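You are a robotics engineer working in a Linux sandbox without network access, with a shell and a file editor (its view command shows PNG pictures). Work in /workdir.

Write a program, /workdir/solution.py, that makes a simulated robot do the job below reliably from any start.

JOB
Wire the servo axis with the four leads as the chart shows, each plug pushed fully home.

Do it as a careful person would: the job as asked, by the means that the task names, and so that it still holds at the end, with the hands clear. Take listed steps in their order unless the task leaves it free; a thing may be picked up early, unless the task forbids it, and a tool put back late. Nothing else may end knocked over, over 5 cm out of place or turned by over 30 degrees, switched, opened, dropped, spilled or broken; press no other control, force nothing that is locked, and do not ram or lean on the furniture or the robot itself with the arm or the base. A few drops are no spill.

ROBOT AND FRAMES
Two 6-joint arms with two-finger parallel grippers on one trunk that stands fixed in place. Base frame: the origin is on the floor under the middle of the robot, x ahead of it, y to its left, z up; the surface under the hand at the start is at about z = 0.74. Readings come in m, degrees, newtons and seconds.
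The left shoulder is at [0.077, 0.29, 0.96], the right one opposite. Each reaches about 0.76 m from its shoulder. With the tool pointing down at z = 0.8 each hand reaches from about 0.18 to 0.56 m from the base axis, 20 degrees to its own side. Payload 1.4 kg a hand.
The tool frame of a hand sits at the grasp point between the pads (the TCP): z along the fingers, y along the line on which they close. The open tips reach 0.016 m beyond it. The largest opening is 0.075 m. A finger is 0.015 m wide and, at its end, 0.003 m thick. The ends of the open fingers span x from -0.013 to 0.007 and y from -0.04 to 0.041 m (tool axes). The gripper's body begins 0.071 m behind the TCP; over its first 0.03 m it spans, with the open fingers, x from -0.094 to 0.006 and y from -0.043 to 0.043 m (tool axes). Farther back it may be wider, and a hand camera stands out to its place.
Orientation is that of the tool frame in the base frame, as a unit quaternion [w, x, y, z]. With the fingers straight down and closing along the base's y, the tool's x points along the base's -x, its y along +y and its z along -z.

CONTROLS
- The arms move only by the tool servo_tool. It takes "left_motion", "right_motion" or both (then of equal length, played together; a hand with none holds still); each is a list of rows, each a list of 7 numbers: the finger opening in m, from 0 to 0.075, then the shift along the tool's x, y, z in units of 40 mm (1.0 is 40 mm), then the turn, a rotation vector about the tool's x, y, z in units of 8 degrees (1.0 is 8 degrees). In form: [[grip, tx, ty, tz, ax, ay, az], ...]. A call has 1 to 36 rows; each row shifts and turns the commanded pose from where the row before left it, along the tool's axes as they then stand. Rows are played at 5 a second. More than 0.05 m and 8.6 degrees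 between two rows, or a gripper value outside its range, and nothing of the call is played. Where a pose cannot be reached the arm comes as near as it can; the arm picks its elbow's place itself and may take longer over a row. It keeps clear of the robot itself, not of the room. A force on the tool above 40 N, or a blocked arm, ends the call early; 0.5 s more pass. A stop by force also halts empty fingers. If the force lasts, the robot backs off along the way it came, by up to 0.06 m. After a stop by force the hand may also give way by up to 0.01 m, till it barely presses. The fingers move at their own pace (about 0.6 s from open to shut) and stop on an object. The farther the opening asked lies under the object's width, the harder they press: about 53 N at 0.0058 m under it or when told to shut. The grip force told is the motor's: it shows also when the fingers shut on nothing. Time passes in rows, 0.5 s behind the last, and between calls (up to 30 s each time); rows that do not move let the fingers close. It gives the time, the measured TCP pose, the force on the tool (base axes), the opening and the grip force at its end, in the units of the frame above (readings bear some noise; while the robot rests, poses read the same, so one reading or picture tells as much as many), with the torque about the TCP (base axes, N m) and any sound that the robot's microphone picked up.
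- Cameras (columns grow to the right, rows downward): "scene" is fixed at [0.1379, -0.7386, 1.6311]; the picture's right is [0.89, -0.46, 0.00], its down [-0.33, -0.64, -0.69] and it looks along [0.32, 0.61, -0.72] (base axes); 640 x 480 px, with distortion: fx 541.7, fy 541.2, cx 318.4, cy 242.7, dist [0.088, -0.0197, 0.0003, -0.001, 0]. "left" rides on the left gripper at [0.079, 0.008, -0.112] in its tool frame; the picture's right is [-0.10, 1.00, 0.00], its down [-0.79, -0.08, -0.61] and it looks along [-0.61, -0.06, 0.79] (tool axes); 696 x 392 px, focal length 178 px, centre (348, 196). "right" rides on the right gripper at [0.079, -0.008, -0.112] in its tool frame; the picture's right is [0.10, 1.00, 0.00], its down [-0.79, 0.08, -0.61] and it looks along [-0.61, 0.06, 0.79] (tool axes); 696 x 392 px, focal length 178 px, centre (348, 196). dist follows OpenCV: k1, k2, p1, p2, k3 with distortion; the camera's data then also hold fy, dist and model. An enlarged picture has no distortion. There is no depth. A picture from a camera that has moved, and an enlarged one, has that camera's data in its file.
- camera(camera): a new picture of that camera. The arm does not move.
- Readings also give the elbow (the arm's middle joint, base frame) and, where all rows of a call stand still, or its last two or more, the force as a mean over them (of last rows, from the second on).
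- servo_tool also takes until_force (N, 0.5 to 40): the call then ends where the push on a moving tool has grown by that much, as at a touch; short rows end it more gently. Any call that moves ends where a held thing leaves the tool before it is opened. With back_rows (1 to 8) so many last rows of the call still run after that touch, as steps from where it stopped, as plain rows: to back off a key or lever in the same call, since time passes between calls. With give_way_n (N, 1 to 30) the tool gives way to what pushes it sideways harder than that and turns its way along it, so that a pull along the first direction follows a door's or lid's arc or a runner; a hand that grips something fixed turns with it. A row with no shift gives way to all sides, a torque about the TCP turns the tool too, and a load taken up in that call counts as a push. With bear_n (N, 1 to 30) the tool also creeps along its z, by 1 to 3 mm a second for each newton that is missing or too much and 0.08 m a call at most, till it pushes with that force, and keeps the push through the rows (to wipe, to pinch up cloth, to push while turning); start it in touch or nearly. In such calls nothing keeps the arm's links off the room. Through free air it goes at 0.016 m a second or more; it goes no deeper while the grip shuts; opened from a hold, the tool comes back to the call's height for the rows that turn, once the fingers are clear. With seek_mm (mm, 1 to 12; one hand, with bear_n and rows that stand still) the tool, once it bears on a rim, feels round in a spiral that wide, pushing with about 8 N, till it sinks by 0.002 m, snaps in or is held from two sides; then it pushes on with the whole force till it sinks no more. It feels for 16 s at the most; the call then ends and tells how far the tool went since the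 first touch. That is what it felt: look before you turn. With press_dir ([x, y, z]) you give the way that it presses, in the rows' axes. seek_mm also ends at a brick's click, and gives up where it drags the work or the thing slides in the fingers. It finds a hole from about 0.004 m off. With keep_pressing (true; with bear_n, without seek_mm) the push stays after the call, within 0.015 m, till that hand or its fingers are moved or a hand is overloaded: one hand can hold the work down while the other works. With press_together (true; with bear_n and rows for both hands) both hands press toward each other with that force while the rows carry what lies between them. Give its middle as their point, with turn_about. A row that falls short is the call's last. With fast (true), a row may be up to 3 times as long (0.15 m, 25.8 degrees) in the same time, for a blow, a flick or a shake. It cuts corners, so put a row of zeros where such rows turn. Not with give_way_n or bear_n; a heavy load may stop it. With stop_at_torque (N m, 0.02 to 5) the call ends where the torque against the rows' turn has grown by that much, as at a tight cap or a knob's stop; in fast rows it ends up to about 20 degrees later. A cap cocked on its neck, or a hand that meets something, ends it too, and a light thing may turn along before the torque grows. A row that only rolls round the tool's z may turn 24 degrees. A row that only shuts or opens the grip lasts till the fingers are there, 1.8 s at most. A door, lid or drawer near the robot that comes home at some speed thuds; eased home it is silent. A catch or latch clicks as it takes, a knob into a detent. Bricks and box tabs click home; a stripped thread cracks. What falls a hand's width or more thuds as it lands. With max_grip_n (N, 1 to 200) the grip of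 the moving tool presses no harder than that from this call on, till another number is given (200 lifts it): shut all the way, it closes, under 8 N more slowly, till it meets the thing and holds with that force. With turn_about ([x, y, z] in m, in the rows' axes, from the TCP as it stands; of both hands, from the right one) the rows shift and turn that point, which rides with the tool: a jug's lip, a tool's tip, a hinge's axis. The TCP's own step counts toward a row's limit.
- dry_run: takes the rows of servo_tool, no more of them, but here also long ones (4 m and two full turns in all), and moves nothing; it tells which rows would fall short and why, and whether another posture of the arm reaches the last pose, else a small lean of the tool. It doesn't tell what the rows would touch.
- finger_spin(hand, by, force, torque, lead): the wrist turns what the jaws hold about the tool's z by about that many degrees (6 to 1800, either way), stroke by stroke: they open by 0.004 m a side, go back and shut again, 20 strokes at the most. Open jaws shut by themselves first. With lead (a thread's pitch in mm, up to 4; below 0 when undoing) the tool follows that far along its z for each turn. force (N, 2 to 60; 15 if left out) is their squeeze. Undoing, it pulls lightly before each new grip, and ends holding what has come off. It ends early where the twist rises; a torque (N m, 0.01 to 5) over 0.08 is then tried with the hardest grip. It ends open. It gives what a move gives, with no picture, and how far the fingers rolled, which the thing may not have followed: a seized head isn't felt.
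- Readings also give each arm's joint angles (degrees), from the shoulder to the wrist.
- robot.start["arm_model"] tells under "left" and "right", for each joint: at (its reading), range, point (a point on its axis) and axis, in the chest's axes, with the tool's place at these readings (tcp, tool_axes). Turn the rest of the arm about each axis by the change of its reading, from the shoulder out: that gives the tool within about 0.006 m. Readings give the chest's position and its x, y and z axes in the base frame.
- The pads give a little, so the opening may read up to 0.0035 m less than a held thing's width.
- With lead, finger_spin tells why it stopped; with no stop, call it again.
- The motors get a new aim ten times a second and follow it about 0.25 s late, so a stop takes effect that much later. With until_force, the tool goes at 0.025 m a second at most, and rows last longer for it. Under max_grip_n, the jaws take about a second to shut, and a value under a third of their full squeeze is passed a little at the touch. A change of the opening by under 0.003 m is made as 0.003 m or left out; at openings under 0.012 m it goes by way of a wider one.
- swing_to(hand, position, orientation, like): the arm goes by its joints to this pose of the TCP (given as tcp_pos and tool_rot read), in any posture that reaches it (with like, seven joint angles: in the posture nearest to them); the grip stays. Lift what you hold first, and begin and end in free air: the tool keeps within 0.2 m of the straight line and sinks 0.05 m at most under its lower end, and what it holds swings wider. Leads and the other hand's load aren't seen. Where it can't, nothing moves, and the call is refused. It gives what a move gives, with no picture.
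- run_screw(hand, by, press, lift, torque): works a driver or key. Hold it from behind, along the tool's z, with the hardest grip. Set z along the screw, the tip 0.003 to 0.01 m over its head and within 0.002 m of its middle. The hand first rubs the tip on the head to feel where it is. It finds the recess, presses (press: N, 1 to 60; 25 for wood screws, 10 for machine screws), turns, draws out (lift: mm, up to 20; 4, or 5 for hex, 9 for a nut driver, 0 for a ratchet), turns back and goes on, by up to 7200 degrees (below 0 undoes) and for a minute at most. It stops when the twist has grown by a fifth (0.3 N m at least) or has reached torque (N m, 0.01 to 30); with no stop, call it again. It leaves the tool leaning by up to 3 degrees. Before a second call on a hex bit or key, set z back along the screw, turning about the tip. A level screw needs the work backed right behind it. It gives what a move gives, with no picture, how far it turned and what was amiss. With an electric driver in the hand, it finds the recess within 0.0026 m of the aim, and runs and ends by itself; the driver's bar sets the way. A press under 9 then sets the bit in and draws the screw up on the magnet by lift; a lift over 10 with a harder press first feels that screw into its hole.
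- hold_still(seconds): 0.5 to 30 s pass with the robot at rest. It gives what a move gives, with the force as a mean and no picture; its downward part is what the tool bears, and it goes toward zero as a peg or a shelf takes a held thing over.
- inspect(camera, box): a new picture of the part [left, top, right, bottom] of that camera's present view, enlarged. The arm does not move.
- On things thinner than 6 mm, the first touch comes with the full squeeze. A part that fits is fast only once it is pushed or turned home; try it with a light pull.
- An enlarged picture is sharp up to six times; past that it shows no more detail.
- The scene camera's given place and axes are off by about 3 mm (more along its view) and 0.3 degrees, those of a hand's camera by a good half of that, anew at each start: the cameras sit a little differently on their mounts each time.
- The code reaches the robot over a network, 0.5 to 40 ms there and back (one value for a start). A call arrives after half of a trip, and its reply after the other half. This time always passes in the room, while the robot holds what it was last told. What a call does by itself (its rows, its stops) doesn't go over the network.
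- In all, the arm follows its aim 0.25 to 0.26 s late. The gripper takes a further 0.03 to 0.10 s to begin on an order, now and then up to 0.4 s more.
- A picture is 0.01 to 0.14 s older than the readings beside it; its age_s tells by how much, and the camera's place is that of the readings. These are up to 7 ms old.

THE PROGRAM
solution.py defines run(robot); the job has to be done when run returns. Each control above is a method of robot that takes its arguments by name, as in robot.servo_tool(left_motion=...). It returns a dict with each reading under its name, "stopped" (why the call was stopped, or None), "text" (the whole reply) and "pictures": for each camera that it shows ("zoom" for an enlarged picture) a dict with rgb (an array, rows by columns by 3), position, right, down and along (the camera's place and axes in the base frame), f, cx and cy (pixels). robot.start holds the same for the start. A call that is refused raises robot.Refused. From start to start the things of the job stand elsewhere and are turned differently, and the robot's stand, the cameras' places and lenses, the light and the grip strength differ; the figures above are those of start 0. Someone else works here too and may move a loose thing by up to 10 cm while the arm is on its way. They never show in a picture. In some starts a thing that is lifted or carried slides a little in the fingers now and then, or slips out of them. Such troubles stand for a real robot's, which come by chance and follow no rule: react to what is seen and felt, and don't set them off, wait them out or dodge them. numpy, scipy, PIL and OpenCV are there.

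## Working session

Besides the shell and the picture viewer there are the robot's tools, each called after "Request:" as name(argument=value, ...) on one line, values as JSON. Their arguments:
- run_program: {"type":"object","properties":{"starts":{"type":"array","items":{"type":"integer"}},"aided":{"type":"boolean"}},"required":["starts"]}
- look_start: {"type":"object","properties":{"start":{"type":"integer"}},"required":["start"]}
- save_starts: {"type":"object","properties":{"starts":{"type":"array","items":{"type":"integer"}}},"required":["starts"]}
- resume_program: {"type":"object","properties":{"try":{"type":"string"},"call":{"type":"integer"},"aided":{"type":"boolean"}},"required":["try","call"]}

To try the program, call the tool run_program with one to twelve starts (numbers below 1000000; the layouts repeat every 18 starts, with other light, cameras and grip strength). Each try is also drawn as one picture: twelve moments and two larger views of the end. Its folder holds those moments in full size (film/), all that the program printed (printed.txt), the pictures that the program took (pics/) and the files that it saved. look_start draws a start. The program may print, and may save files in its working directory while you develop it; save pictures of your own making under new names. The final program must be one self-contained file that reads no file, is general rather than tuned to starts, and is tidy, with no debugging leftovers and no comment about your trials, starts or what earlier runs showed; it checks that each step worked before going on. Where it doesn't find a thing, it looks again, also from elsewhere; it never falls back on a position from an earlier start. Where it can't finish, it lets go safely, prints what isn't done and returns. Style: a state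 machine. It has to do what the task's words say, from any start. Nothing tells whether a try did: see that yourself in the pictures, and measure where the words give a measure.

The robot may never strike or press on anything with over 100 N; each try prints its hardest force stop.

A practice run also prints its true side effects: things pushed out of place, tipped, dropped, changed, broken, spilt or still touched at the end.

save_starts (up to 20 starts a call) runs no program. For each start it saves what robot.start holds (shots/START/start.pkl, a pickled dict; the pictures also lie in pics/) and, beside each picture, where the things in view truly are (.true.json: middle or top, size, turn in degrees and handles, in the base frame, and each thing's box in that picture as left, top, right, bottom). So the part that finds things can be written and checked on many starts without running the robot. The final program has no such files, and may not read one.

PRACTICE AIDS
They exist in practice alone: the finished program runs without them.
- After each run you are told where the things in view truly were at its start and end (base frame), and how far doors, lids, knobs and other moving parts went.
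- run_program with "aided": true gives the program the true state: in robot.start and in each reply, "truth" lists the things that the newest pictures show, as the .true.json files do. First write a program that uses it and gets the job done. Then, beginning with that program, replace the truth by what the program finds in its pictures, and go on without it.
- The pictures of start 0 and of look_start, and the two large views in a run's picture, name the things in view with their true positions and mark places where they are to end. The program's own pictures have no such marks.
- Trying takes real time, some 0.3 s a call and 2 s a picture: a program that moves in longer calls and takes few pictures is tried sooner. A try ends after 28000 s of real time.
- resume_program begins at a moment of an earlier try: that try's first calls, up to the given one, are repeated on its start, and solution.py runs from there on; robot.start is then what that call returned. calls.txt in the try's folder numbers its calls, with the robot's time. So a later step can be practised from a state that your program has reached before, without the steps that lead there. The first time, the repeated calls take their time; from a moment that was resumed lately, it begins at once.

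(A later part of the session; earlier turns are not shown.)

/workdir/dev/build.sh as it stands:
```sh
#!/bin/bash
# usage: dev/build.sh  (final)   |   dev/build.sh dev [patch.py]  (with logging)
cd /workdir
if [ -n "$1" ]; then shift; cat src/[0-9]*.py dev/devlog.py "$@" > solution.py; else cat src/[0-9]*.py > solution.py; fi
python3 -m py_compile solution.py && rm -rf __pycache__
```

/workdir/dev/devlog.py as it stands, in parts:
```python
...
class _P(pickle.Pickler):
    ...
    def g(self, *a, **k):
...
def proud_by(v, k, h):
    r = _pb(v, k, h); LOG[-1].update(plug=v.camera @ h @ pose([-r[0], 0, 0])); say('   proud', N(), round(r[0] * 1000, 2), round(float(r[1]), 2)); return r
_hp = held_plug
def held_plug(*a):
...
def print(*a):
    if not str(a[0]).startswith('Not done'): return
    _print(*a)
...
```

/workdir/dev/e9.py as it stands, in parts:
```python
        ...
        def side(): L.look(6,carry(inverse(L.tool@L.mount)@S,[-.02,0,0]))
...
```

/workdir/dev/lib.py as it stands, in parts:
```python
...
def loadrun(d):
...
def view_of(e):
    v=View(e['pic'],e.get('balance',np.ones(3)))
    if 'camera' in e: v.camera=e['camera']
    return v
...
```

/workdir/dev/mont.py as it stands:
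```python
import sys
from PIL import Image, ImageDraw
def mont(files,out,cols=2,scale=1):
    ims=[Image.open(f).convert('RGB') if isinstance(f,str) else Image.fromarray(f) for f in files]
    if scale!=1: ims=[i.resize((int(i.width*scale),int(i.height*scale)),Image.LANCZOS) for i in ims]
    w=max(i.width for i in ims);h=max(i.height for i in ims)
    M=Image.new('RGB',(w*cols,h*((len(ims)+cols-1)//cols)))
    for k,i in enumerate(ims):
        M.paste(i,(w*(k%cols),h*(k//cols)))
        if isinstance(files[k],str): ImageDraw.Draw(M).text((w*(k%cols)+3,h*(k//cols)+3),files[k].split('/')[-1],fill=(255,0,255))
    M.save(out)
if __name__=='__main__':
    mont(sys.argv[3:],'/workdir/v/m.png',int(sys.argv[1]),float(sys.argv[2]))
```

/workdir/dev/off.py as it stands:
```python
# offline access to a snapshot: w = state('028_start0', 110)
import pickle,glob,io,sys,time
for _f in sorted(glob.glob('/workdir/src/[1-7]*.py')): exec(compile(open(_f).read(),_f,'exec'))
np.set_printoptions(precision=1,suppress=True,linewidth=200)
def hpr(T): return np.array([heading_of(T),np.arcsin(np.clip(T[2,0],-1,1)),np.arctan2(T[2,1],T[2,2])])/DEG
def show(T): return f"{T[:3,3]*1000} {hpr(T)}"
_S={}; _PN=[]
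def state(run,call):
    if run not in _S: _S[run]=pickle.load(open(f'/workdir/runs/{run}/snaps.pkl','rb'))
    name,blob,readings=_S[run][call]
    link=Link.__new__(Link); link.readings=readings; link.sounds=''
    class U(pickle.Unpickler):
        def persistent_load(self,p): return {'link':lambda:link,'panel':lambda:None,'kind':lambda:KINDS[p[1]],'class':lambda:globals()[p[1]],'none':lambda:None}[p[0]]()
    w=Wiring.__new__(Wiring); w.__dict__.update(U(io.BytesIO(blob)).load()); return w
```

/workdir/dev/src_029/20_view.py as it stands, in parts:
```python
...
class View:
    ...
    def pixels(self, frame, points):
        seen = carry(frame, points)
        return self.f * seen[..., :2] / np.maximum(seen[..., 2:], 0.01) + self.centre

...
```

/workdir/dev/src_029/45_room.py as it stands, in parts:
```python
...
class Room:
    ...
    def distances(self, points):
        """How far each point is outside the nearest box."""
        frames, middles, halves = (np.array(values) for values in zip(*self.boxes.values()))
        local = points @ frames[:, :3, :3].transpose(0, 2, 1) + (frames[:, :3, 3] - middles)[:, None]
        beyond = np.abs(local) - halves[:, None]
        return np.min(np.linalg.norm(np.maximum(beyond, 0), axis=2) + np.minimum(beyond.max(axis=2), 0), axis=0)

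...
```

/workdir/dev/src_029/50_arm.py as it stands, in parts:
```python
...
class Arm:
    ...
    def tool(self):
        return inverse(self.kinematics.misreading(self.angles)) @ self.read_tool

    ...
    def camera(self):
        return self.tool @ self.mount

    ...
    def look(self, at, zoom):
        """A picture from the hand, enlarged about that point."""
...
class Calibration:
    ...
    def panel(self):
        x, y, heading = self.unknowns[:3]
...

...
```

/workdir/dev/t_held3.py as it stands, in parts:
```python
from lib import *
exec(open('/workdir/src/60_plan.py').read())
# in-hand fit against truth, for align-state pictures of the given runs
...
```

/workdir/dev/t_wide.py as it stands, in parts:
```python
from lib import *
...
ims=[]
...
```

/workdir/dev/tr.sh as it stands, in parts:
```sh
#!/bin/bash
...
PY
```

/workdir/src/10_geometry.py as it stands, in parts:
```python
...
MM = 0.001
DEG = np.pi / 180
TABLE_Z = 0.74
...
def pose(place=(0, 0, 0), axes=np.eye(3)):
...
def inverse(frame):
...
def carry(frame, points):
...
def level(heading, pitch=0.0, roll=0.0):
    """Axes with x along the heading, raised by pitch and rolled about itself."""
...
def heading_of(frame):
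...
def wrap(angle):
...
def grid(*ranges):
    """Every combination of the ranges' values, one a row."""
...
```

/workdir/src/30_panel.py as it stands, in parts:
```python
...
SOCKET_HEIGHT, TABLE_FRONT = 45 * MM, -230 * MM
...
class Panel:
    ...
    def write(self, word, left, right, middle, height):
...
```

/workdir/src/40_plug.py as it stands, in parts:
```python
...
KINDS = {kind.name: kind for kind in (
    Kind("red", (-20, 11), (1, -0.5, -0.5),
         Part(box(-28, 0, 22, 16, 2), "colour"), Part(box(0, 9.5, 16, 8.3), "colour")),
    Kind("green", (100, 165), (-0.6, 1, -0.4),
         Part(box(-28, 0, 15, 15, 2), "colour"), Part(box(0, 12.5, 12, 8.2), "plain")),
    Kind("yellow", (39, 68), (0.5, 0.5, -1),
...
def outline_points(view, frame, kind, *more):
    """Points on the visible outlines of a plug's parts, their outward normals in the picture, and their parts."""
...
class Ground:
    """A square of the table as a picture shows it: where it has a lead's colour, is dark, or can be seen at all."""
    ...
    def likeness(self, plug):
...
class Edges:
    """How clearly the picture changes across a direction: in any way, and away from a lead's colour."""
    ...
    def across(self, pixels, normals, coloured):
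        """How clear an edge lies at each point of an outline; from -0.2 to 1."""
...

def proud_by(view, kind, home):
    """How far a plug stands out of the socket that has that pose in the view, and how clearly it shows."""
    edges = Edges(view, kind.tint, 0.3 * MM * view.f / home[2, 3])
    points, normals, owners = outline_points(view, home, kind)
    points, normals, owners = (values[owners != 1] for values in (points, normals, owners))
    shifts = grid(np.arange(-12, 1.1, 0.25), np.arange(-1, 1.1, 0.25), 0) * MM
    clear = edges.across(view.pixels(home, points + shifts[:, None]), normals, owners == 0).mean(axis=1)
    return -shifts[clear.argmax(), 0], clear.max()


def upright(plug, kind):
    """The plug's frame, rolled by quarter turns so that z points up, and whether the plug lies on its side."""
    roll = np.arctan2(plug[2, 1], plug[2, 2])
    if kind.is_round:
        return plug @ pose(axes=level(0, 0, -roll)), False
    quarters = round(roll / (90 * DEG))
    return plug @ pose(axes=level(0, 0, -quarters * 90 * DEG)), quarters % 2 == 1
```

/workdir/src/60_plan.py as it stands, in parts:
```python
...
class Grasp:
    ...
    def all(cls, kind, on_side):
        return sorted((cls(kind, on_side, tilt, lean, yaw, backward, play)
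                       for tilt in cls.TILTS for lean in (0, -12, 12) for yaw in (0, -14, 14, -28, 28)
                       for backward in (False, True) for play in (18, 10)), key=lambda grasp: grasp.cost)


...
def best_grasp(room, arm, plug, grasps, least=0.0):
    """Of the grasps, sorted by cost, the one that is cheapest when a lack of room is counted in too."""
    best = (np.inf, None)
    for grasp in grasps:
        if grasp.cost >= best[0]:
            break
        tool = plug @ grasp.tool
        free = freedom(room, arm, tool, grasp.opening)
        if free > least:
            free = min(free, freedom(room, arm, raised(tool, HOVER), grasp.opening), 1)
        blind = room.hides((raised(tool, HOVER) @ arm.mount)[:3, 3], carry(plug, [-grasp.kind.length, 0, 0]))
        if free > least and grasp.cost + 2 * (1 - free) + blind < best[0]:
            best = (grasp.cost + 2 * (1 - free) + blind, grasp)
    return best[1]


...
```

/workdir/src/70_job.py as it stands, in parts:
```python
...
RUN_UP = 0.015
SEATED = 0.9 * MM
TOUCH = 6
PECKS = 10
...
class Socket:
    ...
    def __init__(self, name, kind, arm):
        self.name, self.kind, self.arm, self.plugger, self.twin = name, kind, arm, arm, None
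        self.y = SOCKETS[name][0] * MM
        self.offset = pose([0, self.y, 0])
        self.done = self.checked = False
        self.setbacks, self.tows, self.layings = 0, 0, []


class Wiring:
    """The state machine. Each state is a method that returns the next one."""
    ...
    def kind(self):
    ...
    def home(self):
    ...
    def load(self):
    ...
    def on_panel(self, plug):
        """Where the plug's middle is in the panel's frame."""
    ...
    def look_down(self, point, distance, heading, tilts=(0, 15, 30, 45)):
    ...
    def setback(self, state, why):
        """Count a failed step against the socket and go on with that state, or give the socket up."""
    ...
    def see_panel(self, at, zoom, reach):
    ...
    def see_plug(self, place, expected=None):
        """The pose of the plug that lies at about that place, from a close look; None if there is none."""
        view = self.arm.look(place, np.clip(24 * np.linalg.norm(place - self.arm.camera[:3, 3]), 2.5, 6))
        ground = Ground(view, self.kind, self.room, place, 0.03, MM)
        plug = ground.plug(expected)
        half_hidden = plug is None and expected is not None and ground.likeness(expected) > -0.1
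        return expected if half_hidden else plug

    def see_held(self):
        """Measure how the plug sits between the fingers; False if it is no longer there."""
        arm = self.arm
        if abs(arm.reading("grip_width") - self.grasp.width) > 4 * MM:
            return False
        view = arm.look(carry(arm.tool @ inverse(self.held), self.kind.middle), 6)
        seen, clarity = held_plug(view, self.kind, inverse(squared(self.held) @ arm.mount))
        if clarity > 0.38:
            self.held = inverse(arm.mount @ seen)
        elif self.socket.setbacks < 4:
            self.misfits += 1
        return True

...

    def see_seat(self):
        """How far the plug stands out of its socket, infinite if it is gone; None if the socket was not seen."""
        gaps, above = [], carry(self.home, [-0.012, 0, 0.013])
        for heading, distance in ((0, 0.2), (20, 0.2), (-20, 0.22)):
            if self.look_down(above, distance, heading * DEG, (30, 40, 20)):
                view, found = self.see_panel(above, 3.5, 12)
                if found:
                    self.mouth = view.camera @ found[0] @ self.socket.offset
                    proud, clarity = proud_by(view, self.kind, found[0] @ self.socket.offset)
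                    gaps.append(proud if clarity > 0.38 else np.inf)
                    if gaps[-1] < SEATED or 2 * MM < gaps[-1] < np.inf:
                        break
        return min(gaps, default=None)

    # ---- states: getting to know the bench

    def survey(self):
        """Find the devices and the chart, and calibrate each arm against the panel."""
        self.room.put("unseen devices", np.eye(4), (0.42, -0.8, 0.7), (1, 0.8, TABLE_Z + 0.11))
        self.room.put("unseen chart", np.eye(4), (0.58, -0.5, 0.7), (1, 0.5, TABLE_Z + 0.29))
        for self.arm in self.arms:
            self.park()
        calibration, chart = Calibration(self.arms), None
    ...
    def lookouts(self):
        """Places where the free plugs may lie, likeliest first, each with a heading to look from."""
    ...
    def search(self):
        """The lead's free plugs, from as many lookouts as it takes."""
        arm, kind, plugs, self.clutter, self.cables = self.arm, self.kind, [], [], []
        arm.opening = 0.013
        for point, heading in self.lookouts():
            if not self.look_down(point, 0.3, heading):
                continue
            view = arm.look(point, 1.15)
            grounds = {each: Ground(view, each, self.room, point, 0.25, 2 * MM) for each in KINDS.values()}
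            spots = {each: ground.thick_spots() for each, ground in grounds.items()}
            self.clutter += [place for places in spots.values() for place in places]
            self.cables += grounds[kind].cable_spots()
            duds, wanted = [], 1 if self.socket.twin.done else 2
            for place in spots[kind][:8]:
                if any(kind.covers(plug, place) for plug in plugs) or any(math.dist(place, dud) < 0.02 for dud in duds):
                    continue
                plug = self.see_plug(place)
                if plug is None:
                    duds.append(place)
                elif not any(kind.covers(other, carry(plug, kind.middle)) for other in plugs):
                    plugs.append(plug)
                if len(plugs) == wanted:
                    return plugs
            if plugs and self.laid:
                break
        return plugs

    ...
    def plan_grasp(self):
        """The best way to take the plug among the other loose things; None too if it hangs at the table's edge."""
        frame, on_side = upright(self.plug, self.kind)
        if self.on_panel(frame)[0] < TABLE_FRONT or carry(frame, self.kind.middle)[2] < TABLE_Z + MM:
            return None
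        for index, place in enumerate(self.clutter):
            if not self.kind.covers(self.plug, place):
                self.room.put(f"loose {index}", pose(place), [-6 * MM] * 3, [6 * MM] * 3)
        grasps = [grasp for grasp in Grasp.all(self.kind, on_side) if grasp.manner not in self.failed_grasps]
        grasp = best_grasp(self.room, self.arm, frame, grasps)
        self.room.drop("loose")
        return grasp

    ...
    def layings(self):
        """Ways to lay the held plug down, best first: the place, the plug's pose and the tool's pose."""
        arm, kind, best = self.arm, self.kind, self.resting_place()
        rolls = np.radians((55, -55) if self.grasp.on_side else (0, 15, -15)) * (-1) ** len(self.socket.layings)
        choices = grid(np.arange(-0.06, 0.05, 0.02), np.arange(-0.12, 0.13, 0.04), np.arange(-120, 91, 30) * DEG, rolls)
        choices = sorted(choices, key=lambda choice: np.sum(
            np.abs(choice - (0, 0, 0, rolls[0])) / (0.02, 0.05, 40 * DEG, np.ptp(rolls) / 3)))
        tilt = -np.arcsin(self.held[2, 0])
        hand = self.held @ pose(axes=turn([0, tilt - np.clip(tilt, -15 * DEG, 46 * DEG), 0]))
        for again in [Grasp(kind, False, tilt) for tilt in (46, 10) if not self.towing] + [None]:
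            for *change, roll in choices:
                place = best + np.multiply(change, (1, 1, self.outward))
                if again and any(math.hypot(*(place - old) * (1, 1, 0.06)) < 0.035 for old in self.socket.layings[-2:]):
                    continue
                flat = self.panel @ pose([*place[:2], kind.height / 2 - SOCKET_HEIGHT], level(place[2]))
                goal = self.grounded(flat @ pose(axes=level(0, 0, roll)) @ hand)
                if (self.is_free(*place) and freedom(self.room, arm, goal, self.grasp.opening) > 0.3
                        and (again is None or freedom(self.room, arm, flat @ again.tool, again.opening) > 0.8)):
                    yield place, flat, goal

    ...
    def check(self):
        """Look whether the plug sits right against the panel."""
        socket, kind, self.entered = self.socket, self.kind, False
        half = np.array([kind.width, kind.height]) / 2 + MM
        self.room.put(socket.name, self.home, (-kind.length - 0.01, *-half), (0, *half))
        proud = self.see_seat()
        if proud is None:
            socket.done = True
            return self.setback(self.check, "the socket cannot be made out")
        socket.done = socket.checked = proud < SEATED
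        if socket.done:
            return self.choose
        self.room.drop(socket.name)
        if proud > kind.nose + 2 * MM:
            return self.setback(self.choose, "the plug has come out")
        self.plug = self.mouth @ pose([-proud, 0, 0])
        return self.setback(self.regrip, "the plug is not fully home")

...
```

View /workdir/v/m.png

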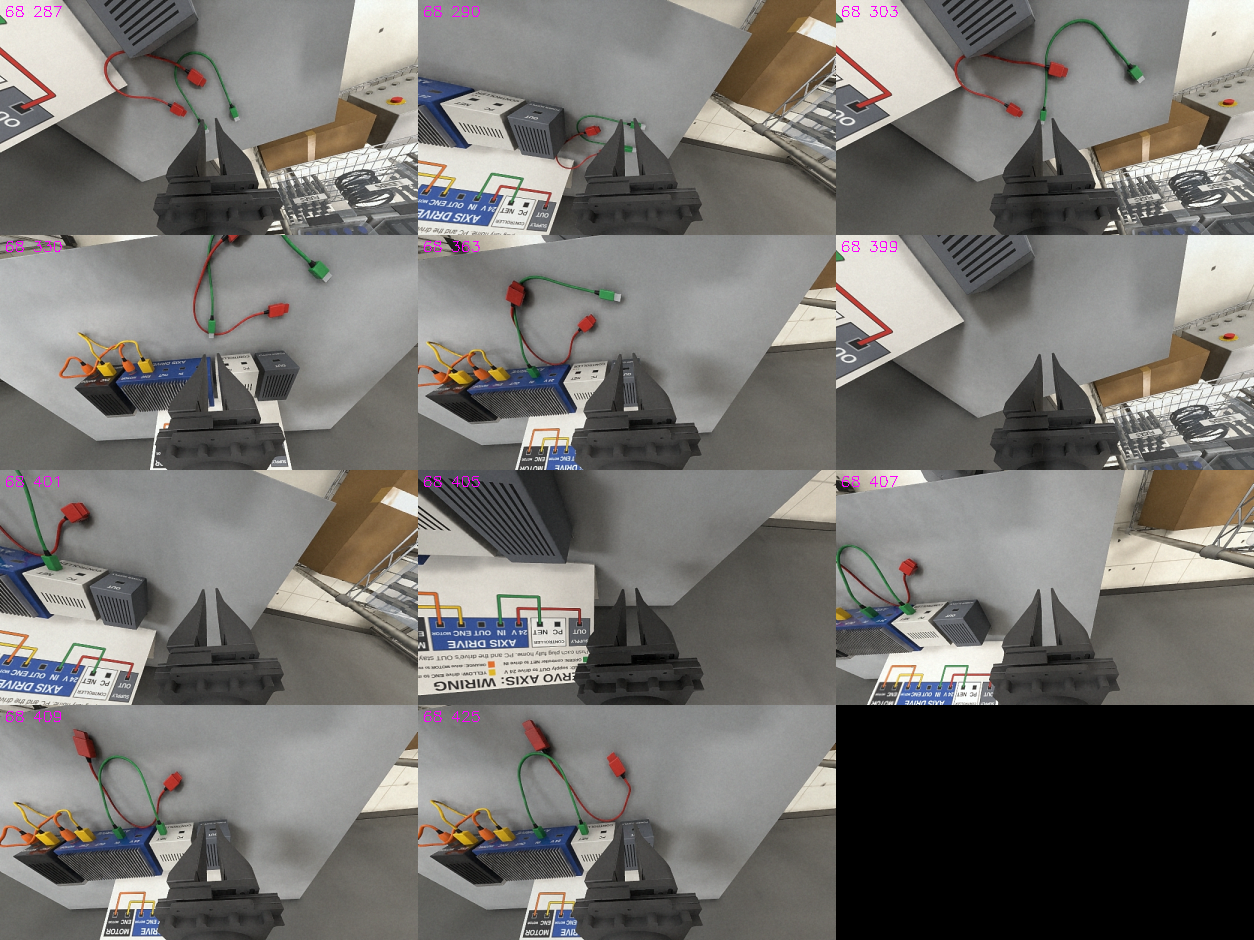

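```bash
cd /workdir/dev && ./tr.sh 037_start41 262 420 | grep -v "^ mouth\|^LET_GO\|^DRAW\|^PUSH\|^ENTER\|^ALIGN\|^CARRY\|^RELE" | cut -c1-135 | head -75; python3 t_wide.py 3 0.6 037_start41:326:440
```

```text
CHOOSE controller NET call 262
FIND drive 24 V call 262
 plug 265 [446.4 436.1 746.7] [149.7 -0.5 1.3] true [[458 429 748] 149.0 90]
 plug 266 [406.8 412.1 748.3] [124.2 0.5 0.6] true [[418 407 748] 123.0 90]
 grasp -5 0 0 True 18 False true [[418 407 748] 123.0 90 [458 429 748] 149.0 90]
REACH drive 24 V call 266
 plug 268 [446.1 435.2 749.9] [149.5 0.9 0] true [[458 429 748] 149.0 90]
GRIP drive 24 V call 270
 held 273 True tip [-14 0.2 -7.7] [5 1 -0] w 0.021 0.78
PUT_DOWN drive 24 V call 274
SHIFT_GRIP drive 24 V call 278
FIND drive 24 V call 280
 plug 283 [339.5 248.6 750.2] [-121.6 3.1 0.9] true [[350 244 748] -122.0 89]
 plug 284 None true [[350 244 748] -122.0 89]
 grasp 10 0 0 False 18 False true [[254 305 748] 133.0 90 [350 244 748] -122.0 89]
REACH drive 24 V call 284
 plug 286 [339.6 248.5 747.1] [-121.3 -0.6 0.1] true [[350 244 748] -122.0 89]
GRIP drive 24 V call 287
 held 290 True tip [-14 -0 -8] [10 1 -0] w 0.0211 0.66
PUT_DOWN drive 24 V call 290
SHIFT_GRIP drive 24 V call 292
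GRIP drive 24 V call 294
 held 297 True tip [-14.4 -0 -2.9] [47 -0 -0] w 0.021 0.6
 held 299 True tip [-13.4 -0 -2.9] [47 -0 -0] w 0.021 0.63
 ! 311 None ['heard: snap']
 after [305 113 753] -81 87 [466 107 785] 0 90
CHECK drive 24 V call 315
 proud 317 -0.25 0.84
CHOOSE drive 24 V call 317
FIND supply OUT call 317
 plug 320 None true [[305 113 753] -81.0 87]
 plug 321 None true [[466 107 785] 0.0 90]
 plug 322 None true [[305 113 753] -81.0 87]
 plug 323 None true [[466 107 785] 0.0 90]
 plug 326 [294.1 116.4 741.3] [-90.1 16.7 88.4] true [[305 113 753] -81.0 87]
 SETBACK no plug to take hold of
 grasp None None true [[305 113 753] -81.0 87 [466 107 785] 0.0 90]
DRAG supply OUT call 326
HAUL supply OUT call 330
 ! 331 stopped in row 27 left hand: the force on the tool changed by as much as was asked; the commanded pose now lies on the row's lin
 no go [375.9 264.9 767.4] [72 -10 -179.7]
FIND supply OUT call 333
 plug 336 [324.3 112.1 749.7] [-73.1 -0.3 90.2] true [[332 107 751] 104.0 90]
 grasp -5 0 0 False 18 True true [[332 107 751] 104.0 90 [466 107 785] 0.0 90]
REACH supply OUT call 336
 plug 338 [323.8 111.9 749.8] [-75 1.9 89.3] true [[333 107 751] 59.0 90]
GRIP supply OUT call 341
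 held 344 True tip [-14 0 -9.7] [-5 -0 0] w 0.015 0.31
PUT_DOWN supply OUT call 344
SHIFT_GRIP supply OUT call 346
FIND supply OUT call 348
 plug 351 None true [[399 202 792] 92.0 33]
 plug 352 None true [[466 107 785] -1.0 91]
 plug 353 [407.6 205.5 748.5] [1 24.7 96.7] true [[397 203 792] 92.0 33]
 grasp 10 0 -28 False 18 True true [[397 203 792] 92.0 33 [466 107 785] -1.0 91]
REACH supply OUT call 353
 plug 355 None true [[398 196 754] -28.0 90]
 plug 357 None true [[400 200 753] -28.0 90]
 SETBACK the plug is not where it was
FIND supply OUT call 357
 plug 360 [390.5 204.5 751.8] [-26.8 -0.5 114.4] true [[400 200 753] -28.0 90]
 grasp 25 0 0 False 18 True true [[400 200 753] -28.0 90 [466 107 785] -1.0 91]
REACH supply OUT call 360
 plug 362 None true [[398 195 753] -31.0 90]
 plug 364 [391.4 206.3 753.1] [-29.6 0.2 113.7] true [[401 200 753] -31.0 90]
 SETBACK the fingers did not get down
FIND supply OUT call 368
 plug 371 [401.9 202.7 751.5] [-25.2 -0.1 134.8] true [[411 198 753] -26.0 90]
 grasp 42 -12 0 False 18 True true [[411 198 753] -26.0 90 [466 107 785] -1.0 91]
REACH supply OUT call 371
 plug 373 [400.2 203.9 753.1] [-25.2 0.7 145.9] true [[410 196 753] -27.0 91]
 plug 375 [401.4 204.3 753.4] [-26 -0.1 136.8] true [[411 198 753] -26.0 90]
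 SETBACK the fingers did not get down
FIND supply OUT call 378
 plug 381 [404 196.1 751.7] [-26.9 -0.4 124.8] true [[414 192 754] -28.0 90]
```

View /workdir/v/m.png

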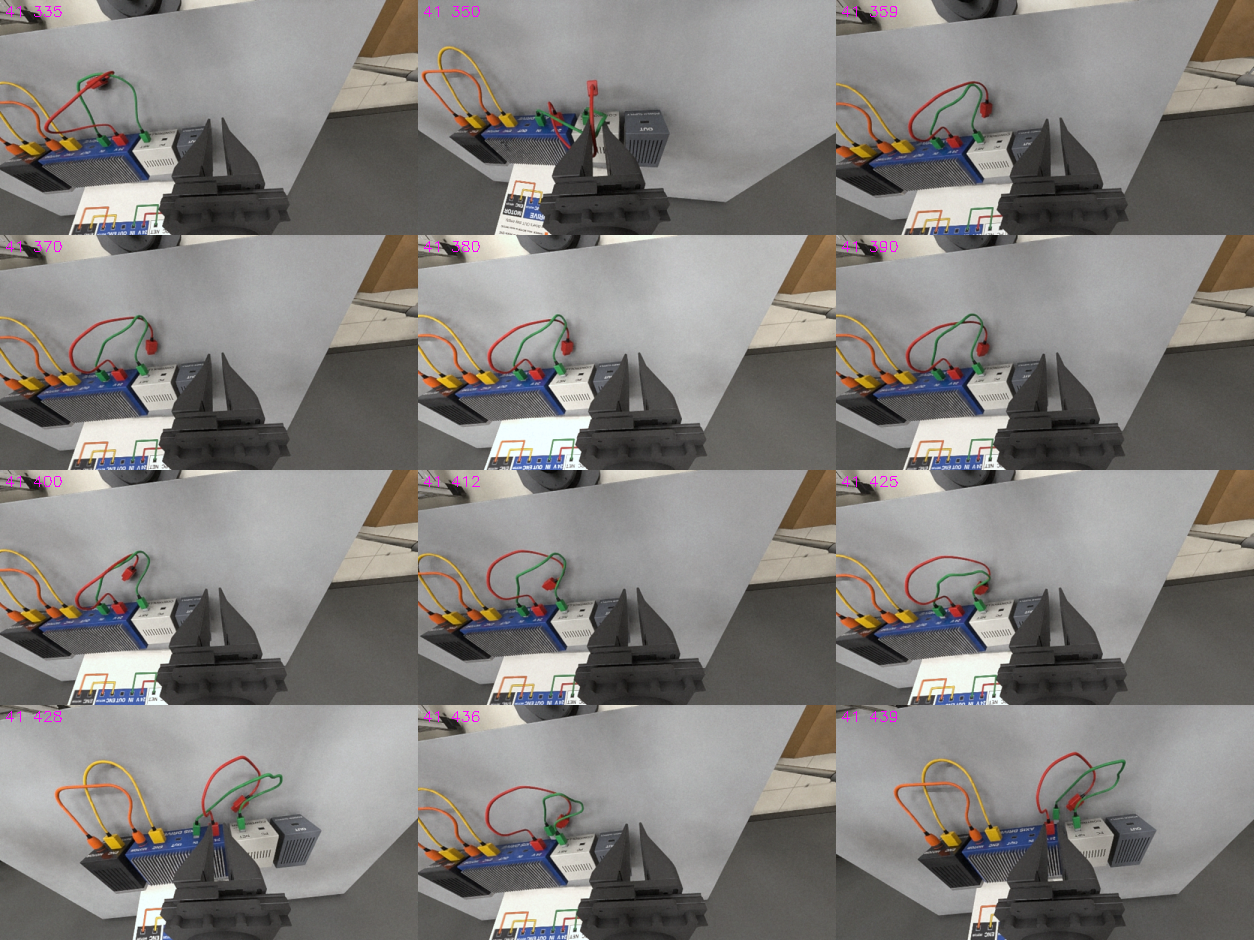

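```bash
cd /workdir/dev && python3 - <<'E'
import pickle,glob,re,numpy as np
for r in sorted(glob.glob('/workdir/runs/03[57]_*')):
    tr=open(r+'/trace.txt').read()
    hits=[(int(a),float(b),float(c)) for a,b,c in re.findall(r'proud (\d+) (\S+) (\S+)',tr) if float(b)>0.6]
    if not hits: continue
    d=pickle.load(open(r+'/log.pkl','rb'))
    for c,p,cl in hits:
        e=d['log'][c-1]; col=e['notes']['colour']; pl=e['plug'][:3,3]
        t=[x for x in e['out'].get('truth',[]) if x['name']==col+' plug']
        t=min(t,key=lambda x:np.linalg.norm(np.array(x['centre'])-pl),default=None)
        print(r[-11:],c,e['notes']['socket'],p,cl,t and (t['centre'],round((t['yaw']+270)%360-180),t['tilt']))
E
```

```text
035_start26 430 drive 24 V 5.75 0.76 ([0.511, 0.007, 0.784], 0, 92)
035_start26 512 controller NET 3.0 0.59 ([0.515, 0.071, 0.784], -177, 92)
035_start32 88 drive ENC 0.75 0.87 ([0.463, -0.122, 0.785], 0, 91)
035_start32 269 drive MOTOR 4.75 0.54 ([0.459, -0.166, 0.785], 3, 90)
035_start32 411 drive MOTOR 0.75 0.69 ([0.463, -0.166, 0.785], 3, 90)
035_start44 73 drive ENC 0.75 0.87 ([0.513, -0.122, 0.785], 0, 92)
035_start44 196 drive ENC 0.75 0.87 ([0.513, -0.122, 0.785], 0, 92)
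035_start44 636 drive IN 0.75 0.76 ([0.517, -0.036, 0.785], 178, 90)
037_start38 351 drive MOTOR 1.5 0.67 ([0.463, -0.066, 0.785], 3, 91)
037_start38 353 drive MOTOR 1.0 0.63 ([0.463, -0.066, 0.785], 3, 91)
037_start38 355 drive MOTOR 1.5 0.69 ([0.463, -0.066, 0.785], 3, 91)
037_start41 448 drive IN 2.0 0.16 ([0.41, 0.128, 0.75], -31, 90)
037_start41 450 drive IN 1.0 0.13 ([0.41, 0.128, 0.75], -31, 90)
037_start41 452 drive IN 1.0 0.18 ([0.41, 0.128, 0.75], -31, 90)
037_start41 486 controller NET 8.0 0.19 ([0.46, 0.169, 0.784], 9, 92)
037_start41 488 controller NET 7.5 0.22 ([0.46, 0.169, 0.784], 9, 92)
037_start41 490 controller NET 8.0 0.22 ([0.46, 0.169, 0.784], 9, 92)
037_start50 456 drive 24 V 3.25 0.83 ([0.462, 0.007, 0.785], 0, 88)
037_start62 696 drive ENC 1.25 0.87 ([0.513, -0.122, 0.784], 0, 92)
037_start62 698 drive ENC 1.25 0.87 ([0.513, -0.122, 0.784], 0, 92)
037_start62 700 drive ENC 1.25 0.86 ([0.513, -0.122, 0.784], 0, 92)
037_start68 284 motor MOTOR 0.75 0.55 ([0.464, -0.27, 0.785], 3, 90)
```

```bash
cd /workdir/dev && ./tr.sh 035_start26 352 366 | cut -c1-120; ./tr.sh 035_start26 512 532 | cut -c1-120;  ./tr.sh 037_start38 355 378 | cut -c1-120; ./tr.sh 037_start50 446 474 | cut -c1-120
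```

```text
PUSH controller NET call 353
 mouth 355 [4.1 0.4 0.1] [0.1 0 -0.2] F [-4.3 -2.3 0.1] true [508 72 785] 179 89
 mouth 357 [8 0.5 0.1] [0.2 -0 -0.4] F [-3.3 -0.7 -1.1] true [512 72 785] 179 89
 mouth 359 [9.2 0.5 0.1] [0.1 -0.1 0.2] F [-6.1 0.3 2.5] true [514 72 785] 179 89
 ! 360 None ['heard: snap']
 mouth 361 [13.1 0.6 0.2] [0.5 0.5 -0.6] F [-3.8 -1.2 -1.5] true [517 72 785] 179 90
RELEASE controller NET call 361
 after [517 72 785] -180 89 [517 -36 785] -1 89
CHECK controller NET call 364
 proud 366 -0.5 0.78
CHOOSE controller NET call 366
FIND drive 24 V call 366
 plug 371 [431.2 158.3 750] [125.9 0.8 -0.3] true [[428 169 748] 127.0 90]
 plug 376 [431.7 158.6 749.5] [125.9 0.6 -0.4] true [[428 169 748] 127.0 90]
 plug 379 [416.7 41.7 749.3] [150.5 1.4 -0.2] true [[415 52 748] 152.0 90]
 grasp 25 0 0 True 18 False true [[415 52 748] 152.0 90 [428 169 748] 127.0 90]
REGRIP controller NET call 512
 mouth 516 [10.3 -0 -0] [-0 0.1 -0.4] F [-1.4 -0.4 0.4] true [515 72 785] 179 92
 held 517 True tip [-19.7 -0.5 -1.5] [44.1 1 0] w 0.0138 0.56
PUSH controller NET call 517
 mouth 519 [11.6 -0.4 0.1] [-1.1 1.9 -0.4] F [-6.7 1.2 1.4] true [515 72 785] 179 91
 mouth 521 [13.8 -0.3 -0.1] [0 0.1 -0] F [-5.3 -1 2.6] true [518 72 785] -179 90
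 mouth 523 [13.8 -0.4 -0.1] [-0.2 -0.3 0.4] F [-5.5 -0.6 2.6] true [518 72 785] -180 90
 mouth 525 [13.8 -0.4 -0.2] [-0.2 -0.3 0.4] F [-7.9 1.2 3] true [518 72 785] -180 90
 mouth 527 [13.8 -0.4 -0.2] [-0.2 -0 0.3] F [-8.3 1.2 1.4] true [518 72 785] -180 90
RELEASE controller NET call 527
 after [518 72 785] -180 90 [517 -36 785] 0 90
CHECK controller NET call 530
 proud 532 -0.25 0.78
CHOOSE controller NET call 532
CHECK drive 24 V call 532
 proud 534 -0.25 0.83
REGRIP drive MOTOR call 355
 mouth 361 [10.9 0.8 -0.9] [0.3 0.2 -0.2] F [0 -1.2 0.5] true [463 -65 784] 0 92
 held 362 True tip [-18.3 0.4 -5.2] [44.2 0 -0] w 0.0184 0.63
PUSH drive MOTOR call 362
 mouth 364 [10.7 0.3 0.4] [0.1 1.7 -0.6] F [-7.4 -2.9 0.1] true [463 -65 785] 0 91
 mouth 366 [11.3 0.3 0.2] [0.1 -0.1 -0.6] F [-5.8 0.5 1] true [464 -65 785] 0 90
 mouth 368 [11.3 0.2 0.1] [0.1 -0.4 -0.8] F [-6.6 0.3 -1.2] true [464 -65 785] 0 89
 mouth 370 [11.4 0.2 0.1] [0.2 -0.1 -0.5] F [-5.8 -0.5 0.7] true [464 -65 785] 0 90
 mouth 372 [11.4 0.2 0] [0.2 -0.2 -0.6] F [-6.6 -0.3 1.2] true [464 -65 785] 0 90
RELEASE drive MOTOR call 372
 after [464 -169 785] 0 90 [464 -65 785] 0 90
CHECK drive MOTOR call 375
 proud 377 -0.5 0.81
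CHOOSE drive MOTOR call 377
CHECK drive ENC call 377
 proud 379 -0.0 0.87
PUSH drive 24 V call 447
 mouth 449 [3.9 -0.2 1.1] [0.4 0.3 -0.2] F [-4.5 -0.8 0.1] true [460 7 785] 0 89
 mouth 451 [5.6 0 1.1] [0.2 0.2 0.3] F [-5 -1.2 0.2] true [462 7 785] 0 89
RELEASE drive 24 V call 451
 after [483 242 748] 8 90 [462 7 785] 0 88
CHECK drive 24 V call 454
 proud 456 3.25 0.83
 SETBACK the plug is not fully home
REGRIP drive 24 V call 456
 mouth 463 [6.7 -0.5 -1.3] [-0 -0.1 -0.2] F [0.1 -1.2 0.5] true [461 7 785] -1 89
 held 464 True tip [-19 -1.1 -4.8] [46.9 1.5 -0] w 0.0212 0.67
PUSH drive 24 V call 464
 mouth 466 [7.2 -0.2 0.2] [-1.4 -0.8 0] F [-5.4 -0.1 1] true [461 7 785] -1 89
 mouth 468 [7.7 -0.1 0.2] [0.1 -0.3 0.2] F [-5.5 -0.5 0.5] true [462 7 785] 0 89
 ! 469 None ['heard: snap']
 mouth 470 [11.9 0 0.2] [0.1 0.4 -0.1] F [-2.8 -0.3 -0.4] true [466 7 785] 0 90
RELEASE drive 24 V call 470
 after [483 242 748] 8 90 [466 7 785] 0 90
CHECK drive 24 V call 473
 proud 475 -0.5 0.84
```

```bash
cd /workdir/dev && cat > t_proud.py <<'E'
from lib import *
import glob,re
def proud2(view, kind, home):
    edges = Edges(view, kind.tint, 0.3 * MM * view.f / home[2, 3])
    points, normals, owners = outline_points(view, home, kind)
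    points, normals, owners = (values[owners != 1] for values in (points, normals, owners))
    shifts, found = grid(np.arange(-12, 1.1, 0.25), np.arange(-0.8, 0.9, 0.4), 0) * MM, []
    for yaw, pitch in grid((-9, -6, -3, 0, 3, 6, 9), (-2, 0, 2)):
        turned = points @ level(yaw * DEG, pitch * DEG).T
        clear = edges.across(view.pixels(home, turned + shifts[:, None]), normals, owners == 0).mean(axis=1)
        found.append((clear.max()-0.004*abs(pitch), -shifts[clear.argmax(), 0], yaw, pitch))
    return max(found)
res=[]
for r in sorted(glob.glob('/workdir/runs/03[57]_*'))[::int(sys.argv[1])]+['/workdir/runs/037_start62','/workdir/runs/037_start41']:
    tr=open(r+'/trace.txt').read()
    hits=[(int(a),float(b),float(c)) for a,b,c in re.findall(r'proud (\d+) (\S+) (\S+)',tr)]
    start,log=loadrun(r)
    for c,p,cl in hits:
        e=log[c-1]; col=e['notes']['colour']; v=view_of(e); home=inverse(v.camera)@e['plug']@pose([p*MM,0,0])
        t0=time.time(); f=proud2(v,KINDS[col],home); res.append((col,p,f[1]*1000))
        if p>0.6 or f[1]>0.0006: print(r[-11:],c,col,p,cl,'->',np.round([f[1]*1000,f[0],f[2],f[3]],2).tolist(),round(time.time()-t0,1))
for col in KINDS:
    a=np.array([x[1:] for x in res if x[0]==col and x[1]<1.4]); print(col,len(a),a.mean(0).round(2).tolist(),a.std(0).round(2).tolist(),a.max(0).round(2).tolist())
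E
sed -i '1a import time' t_proud.py; python3 t_proud.py 2
```

```text
035_start17 153 orange -0.5 0.8 -> [0.75, 0.8, 0.0, -2.0] 0.1
035_start26 430 red 5.75 0.76 -> [4.25, 0.77, 0.0, 2.0] 0.1
035_start26 512 green 3.0 0.59 -> [2.25, 0.77, 3.0, 2.0] 0.1
035_start32 88 yellow 0.75 0.87 -> [0.5, 0.87, 0.0, 0.0] 0.1
035_start32 269 orange 4.75 0.54 -> [4.0, 0.75, 3.0, 2.0] 0.1
035_start32 407 yellow 0.5 0.72 -> [0.75, 0.87, 3.0, 0.0] 0.1
035_start32 411 orange 0.75 0.69 -> [0.75, 0.8, 3.0, 0.0] 0.1
037_start38 136 orange -0.0 0.79 -> [1.0, 0.79, 0.0, -2.0] 0.1
037_start38 351 orange 1.5 0.67 -> [1.5, 0.8, 3.0, 0.0] 0.1
037_start38 353 orange 1.0 0.63 -> [1.5, 0.8, 3.0, 0.0] 0.1
037_start38 355 orange 1.5 0.69 -> [1.5, 0.79, 3.0, 0.0] 0.1
037_start38 377 orange -0.5 0.81 -> [1.0, 0.81, 0.0, -2.0] 0.1
037_start41 148 orange -0.5 0.79 -> [1.0, 0.8, 0.0, -2.0] 0.1
037_start41 448 green 2.0 0.16 -> [2.0, 0.17, -3.0, 0.0] 0.1
037_start41 450 green 1.0 0.13 -> [1.25, 0.13, 3.0, 0.0] 0.1
037_start41 452 green 1.0 0.18 -> [1.25, 0.19, 0.0, -2.0] 0.1
037_start41 486 green 8.0 0.19 -> [8.5, 0.65, 9.0, -2.0] 0.1
037_start41 488 green 7.5 0.22 -> [7.0, 0.65, 9.0, 2.0] 0.1
037_start41 490 green 8.0 0.22 -> [7.75, 0.71, 9.0, 0.0] 0.1
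037_start50 456 red 3.25 0.83 -> [3.25, 0.83, 0.0, 0.0] 0.1
037_start50 537 orange -0.75 0.78 -> [1.0, 0.78, 0.0, -2.0] 0.1
037_start62 696 yellow 1.25 0.87 -> [1.25, 0.87, 0.0, 0.0] 0.1
037_start62 698 yellow 1.25 0.87 -> [0.5, 0.87, 0.0, 2.0] 0.1
037_start62 700 yellow 1.25 0.86 -> [0.25, 0.86, 0.0, 2.0] 0.1
037_start62 696 yellow 1.25 0.87 -> [1.25, 0.87, 0.0, 0.0] 0.1
037_start62 698 yellow 1.25 0.87 -> [0.5, 0.87, 0.0, 2.0] 0.1
037_start62 700 yellow 1.25 0.86 -> [0.25, 0.86, 0.0, 2.0] 0.1
037_start41 148 orange -0.5 0.79 -> [1.0, 0.8, 0.0, -2.0] 0.1
037_start41 448 green 2.0 0.16 -> [2.0, 0.17, -3.0, 0.0] 0.1
037_start41 450 green 1.0 0.13 -> [1.25, 0.13, 3.0, 0.0] 0.1
037_start41 452 green 1.0 0.18 -> [1.25, 0.19, 0.0, -2.0] 0.1
037_start41 486 green 8.0 0.19 -> [8.5, 0.65, 9.0, -2.0] 0.1
037_start41 488 green 7.5 0.22 -> [7.0, 0.65, 9.0, 2.0] 0.1
037_start41 490 green 8.0 0.22 -> [7.75, 0.71, 9.0, 0.0] 0.1
red 31 [-0.32, -0.33] [0.34, 0.34] [0.25, 0.25]
green 42 [-0.16, -0.14] [0.45, 0.52] [1.0, 1.25]
yellow 50 [0.02, -0.08] [0.52, 0.46] [1.25, 1.25]
orange 39 [-0.47, -0.26] [0.37, 0.67] [1.0, 1.5]
```

```bash
cd /workdir && python3 - <<'E'
import pickle,glob
for r in sorted(glob.glob('runs/03[567]_*')):
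    d=pickle.load(open(r+'/log.pkl','rb')); prev=None
    for e in d['log']:
        if e['notes'].get('state')=='haul' and prev['notes'].get('state')=='drag':
            s='left' if 'left_motion' in e['args'] else 'right'; print(r[-7:],e['notes']['colour'],prev['readings'][s+'_grip_width'],bool(e['out'].get('stopped')),end='; ')
        prev=e
E
python3 - <<'E'
p='/workdir/src/40_plug.py'; s=open(p).read()
def rep(a,b):
    global s
    assert s.count(a)==1,a
    s=s.replace(a,b)
old=s[s.index("def proud_by("):]
rep(old,'''def proud_by(view, kind, home):
    """How far a plug stands out of the socket that has that pose in the view, its yaw, and how clearly it shows."""
    edges, found = Edges(view, kind.tint, 0.3 * MM * view.f / home[2, 3]), []
    points, normals, owners = outline_points(view, home, kind)
    points, normals, owners = (values[owners != 1] for values in (points, normals, owners))
    shifts = grid(np.arange(-12, 1.1, 0.25), np.arange(-1, 1.1, 0.25), 0) * MM
    for yaw in np.arange(-12, 13, 3) * DEG:
        pixels = view.pixels(home, points @ level(yaw).T + shifts[:, None])
        clear = edges.across(pixels, normals, owners == 0).mean(axis=1)
        found.append((-shifts[clear.argmax(), 0], yaw, clear.max()))
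    return max(found, key=lambda entry: entry[2])


def upright(plug, kind):
    """The plug's frame, rolled so that z points up, and whether fingers that close level will have it on its side."""
    roll = np.arctan2(plug[2, 1], plug[2, 2])
    on_side = not kind.is_round and abs(wrap(2 * roll)) / 2 > np.arctan2(kind.height, kind.width)
    return plug @ pose(axes=level(0, 0, -roll)), on_side
''')
open(p,'w').write(s)

p='/workdir/src/70_job.py'; s=open(p).read()
old=s[s.index("        view = self.arm.look(place, np.clip(24"):s.index("    def see_held(self):")]
rep(old,'''        sight = self.arm.camera[:3, 3] - place
        view = self.arm.look(place, np.clip(24 * np.linalg.norm(sight), 2.5, 6))
        for lift in (0, 0.02):
            ground = Ground(view, self.kind, self.room, place + lift * sight / sight[2], 0.03, MM)
            plug = ground.plug(expected)
            if plug is not None and self.room.distances(carry(plug, [self.kind.middle]))[0] > 0:
                return plug
            if expected is not None and lift == 0 and ground.likeness(expected) > -0.1:
                return expected
        return None

''')
rep('''"""The pose of the plug that lies at about that place, from a close look; None if there is none."""''',
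    '''"""The pose of the free plug at about that place or borne up above it; None if there is none.

        Where the expected plug is half hidden, it is taken to lie as it did.
        """''')
old=s[s.index("    def see_seat(self):"):s.index("    # ---- states: getting to know")]
rep(old,'''    def see_seat(self):
        """How far the plug stands out of its socket, infinite if it is gone; None if the socket was not seen."""
        gaps, above = [], carry(self.home, [-0.012, 0, 0.013])
        for heading, distance in ((0, 0.2), (20, 0.2), (-20, 0.22)):
            if self.look_down(above, distance, heading * DEG, (30, 40, 20)):
                view, found = self.see_panel(above, 3.5, 12)
                if found:
                    self.mouth = view.camera @ found[0] @ self.socket.offset
                    proud, yaw, clarity = proud_by(view, self.kind, found[0] @ self.socket.offset)
                    gaps.append(proud if clarity > 0.38 else np.inf)
                    if clarity > 0.38:
                        self.plug = self.mouth @ pose([-proud, 0, 0], level(yaw))
                        if not self.socket.allowance <= proud <= 2 * MM:
                            break
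        return min(gaps, default=None)

''')
rep("proud < SEATED","proud < socket.allowance")
rep("SEATED = 0.9 * MM\n","")
rep("        self.plug = self.mouth @ pose([-proud, 0, 0])\n        return self.setback(self.regrip","        socket.allowance = 1.4 * MM if proud < 2 * MM else socket.allowance\n        return self.setback(self.regrip")
rep("        self.done = self.checked = False\n","        self.done, self.checked, self.allowance = False, False, 0.9 * MM\n")
rep('''        """Look whether the plug sits right against the panel."""''','''        """Look whether the plug sits right against the panel. One that was pressed in again may sag a little."""''')
rep('''        arm.opening = 0.013
        for point, heading in self.lookouts():
            if not self.look_down(point, 0.3, heading):
                continue
''','''        for point, heading in self.lookouts():
            if not self.look_down(point, 0.3, heading):
                continue
''')
old=s[s.index("        if self.on_panel(frame)[0] < TABLE_FRONT or"):s.index("        for index, place in enumerate(self.clutter):")]
rep(old,'''        sunk = carry(frame, self.kind.middle)[2] < TABLE_Z + MM
        if self.on_panel(frame)[0] < TABLE_FRONT + 0.025 * sunk:
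            return None
''')
rep('''        grasp = best_grasp(self.room, self.arm, frame, grasps)
''','''        if self.outward * heading_of(frame) < -90 * DEG:
            for grasp in grasps:
                grasp.cost += 5 * (not grasp.backward and not (grasp.direct and self.socket.twin.done))
        grasp = best_grasp(self.room, self.arm, frame, grasps)
''')
rep('''        """The best way to take the plug among the other loose things; None too if it hangs at the table's edge."""''',
'''        """The best way to take the plug among the other loose things; None too if it hangs at the table's edge.

        A plug has to turn to the panel by way of the outer side, or its lead gets a loop. So one that points
        past the robot to the inner side is best taken backward, unless it is the lead's last and can go straight in.
        """''')
rep('''        choices = grid(np.arange(-0.06, 0.05, 0.02), np.arange(-0.12, 0.13, 0.04), np.arange(-120, 91, 30) * DEG, rolls)
''','''        turns = np.arange(45, 151, 15) * DEG - abs(best[2]) if self.grasp.backward else np.arange(-60, 91, 30) * DEG
        choices = grid(np.arange(-0.06, 0.05, 0.02), np.arange(-0.12, 0.13, 0.04), turns, rolls)
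''')
open(p,'w').write(s)
p='/workdir/src/60_plan.py'; s=open(p).read()
rep('''        return sorted((cls(kind, on_side, tilt, lean, yaw, backward, play)
                       for tilt in cls.TILTS for lean in (0, -12, 12) for yaw in (0, -14, 14, -28, 28)
                       for backward in (False, True) for play in (18, 10)), key=lambda grasp: grasp.cost)
''','''        manners = product(cls.TILTS, (0, -12, 12), (0, -14, 14, -28, 28), (False, True), (18, 10))
        return [cls(kind, on_side, *manner) for manner in manners]
''')
rep('''    """Of the grasps, sorted by cost, the one that is cheapest when a lack of room is counted in too."""''','''    """The grasp that is cheapest when a lack of room, or of sight, is counted in too."""''')
rep("    for grasp in grasps:\n        if grasp.cost >= best[0]:","    for grasp in sorted(grasps, key=lambda grasp: grasp.cost):\n        if grasp.cost >= best[0]:")
open(p,'w').write(s)
p='/workdir/dev/devlog.py'; s=open(p).read()
rep("round(float(r[1]), 2)); return r\n_hp","round(float(r[2]), 2), round(r[1] / DEG)); return r\n_hp")
open(p,'w').write(s)
E
```

```text
start44 green 0.0027 False; start41 red 0.003 True; start41 red 0.0032 True; start41 red 0.0032 True; start42 orange 0.004 False; start50 red 0.0024 False; start51 red 0.0026 False; start62 orange 0.0033 False; start62 green 0.0024 False; start62 green 0.0027 False; start62 green 0.0027 False; start62 green 0.0024 False; 
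```

```bash
cd /workdir && cat > dev/p3.py <<'E'
SETBACKS = 14
WATCHDOG = 1350
_ls = Wiring.list_sockets
def _left(self, wiring):
    _ls(self, wiring); self.sockets = [s for s in self.sockets if s.arm.side == 'left']
Wiring.list_sockets = _left
E
cat > /tmp/a.py <<'E'
exec(open('/workdir/dev/off.py').read())
for run,c in (('037_start41',274),('037_start68',419),('037_start68',433),('037_start50',212)):
    S=pickle.load(open(f'/workdir/runs/{run}/snaps.pkl','rb')); c=min((k for k,v in S.items() if v[0]=='put_down'),key=lambda k:abs(k-c))
    w=state(run,c); t=time.time()
    print(run,c,w.grasp.manner,show(w.arm.tool@inverse(w.held)),[np.round(p*(1000,1000,57.3)) for _,(p,f,g) in zip(range(3),w.layings())],round(time.time()-t,1))
for run,c in (('037_start41',284),('037_start68',427),('037_start62',343)):
    w=state(run,c); g=w.plan_grasp(); print(run,c,show(w.plug),g.manner,g.on_side)
E
python3 /tmp/a.py; dev/build.sh dev dev/p3.py
```

```text
037_start41 274 (-5, 0, 0, True, 18) [402.  431.7 803.5] [76.3  0.1  0.3] [array([-80., 286.,  60.]), array([-80., 286.,  75.]), array([-100.,  286.,   60.])] 0.1
037_start68 419 (25, 0, 0, True, 18) [360.1 127.5 782.9] [123.7   1.1   0.5] [array([-80., 286.,  60.]), array([-100.,  286.,   60.]), array([-60., 286.,  60.])] 0.1
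037_start68 433 (10, 0, 0, True, 18) [332.8 164.2 776.8] [-153.7   -1.3   -0.5] [array([-80., 286.,  60.]), array([-80., 326.,  60.]), array([-100.,  286.,   60.])] 0.0
037_start50 216 (10, 0, 0, True, 18) [ 326.6 -205.8  782.3] [179.6  -4.1   0.2] [array([ -90., -316.,  -90.]), array([-130., -276.,  -75.]), array([ -50., -276.,  -75.])] 0.1
037_start41 284 [334.7 240.7 750.7] [-121.6    3.1    0.9] (10, 0, 0, True, 18) False
037_start68 427 [333.1 160.8 750.9] [-153.     3.1    0.3] (10, 0, 0, True, 18) False
037_start62 343 [477.8  75.8 744.8] [  8.9   1.2 118.7] (25, 0, 0, False, 18) True
```

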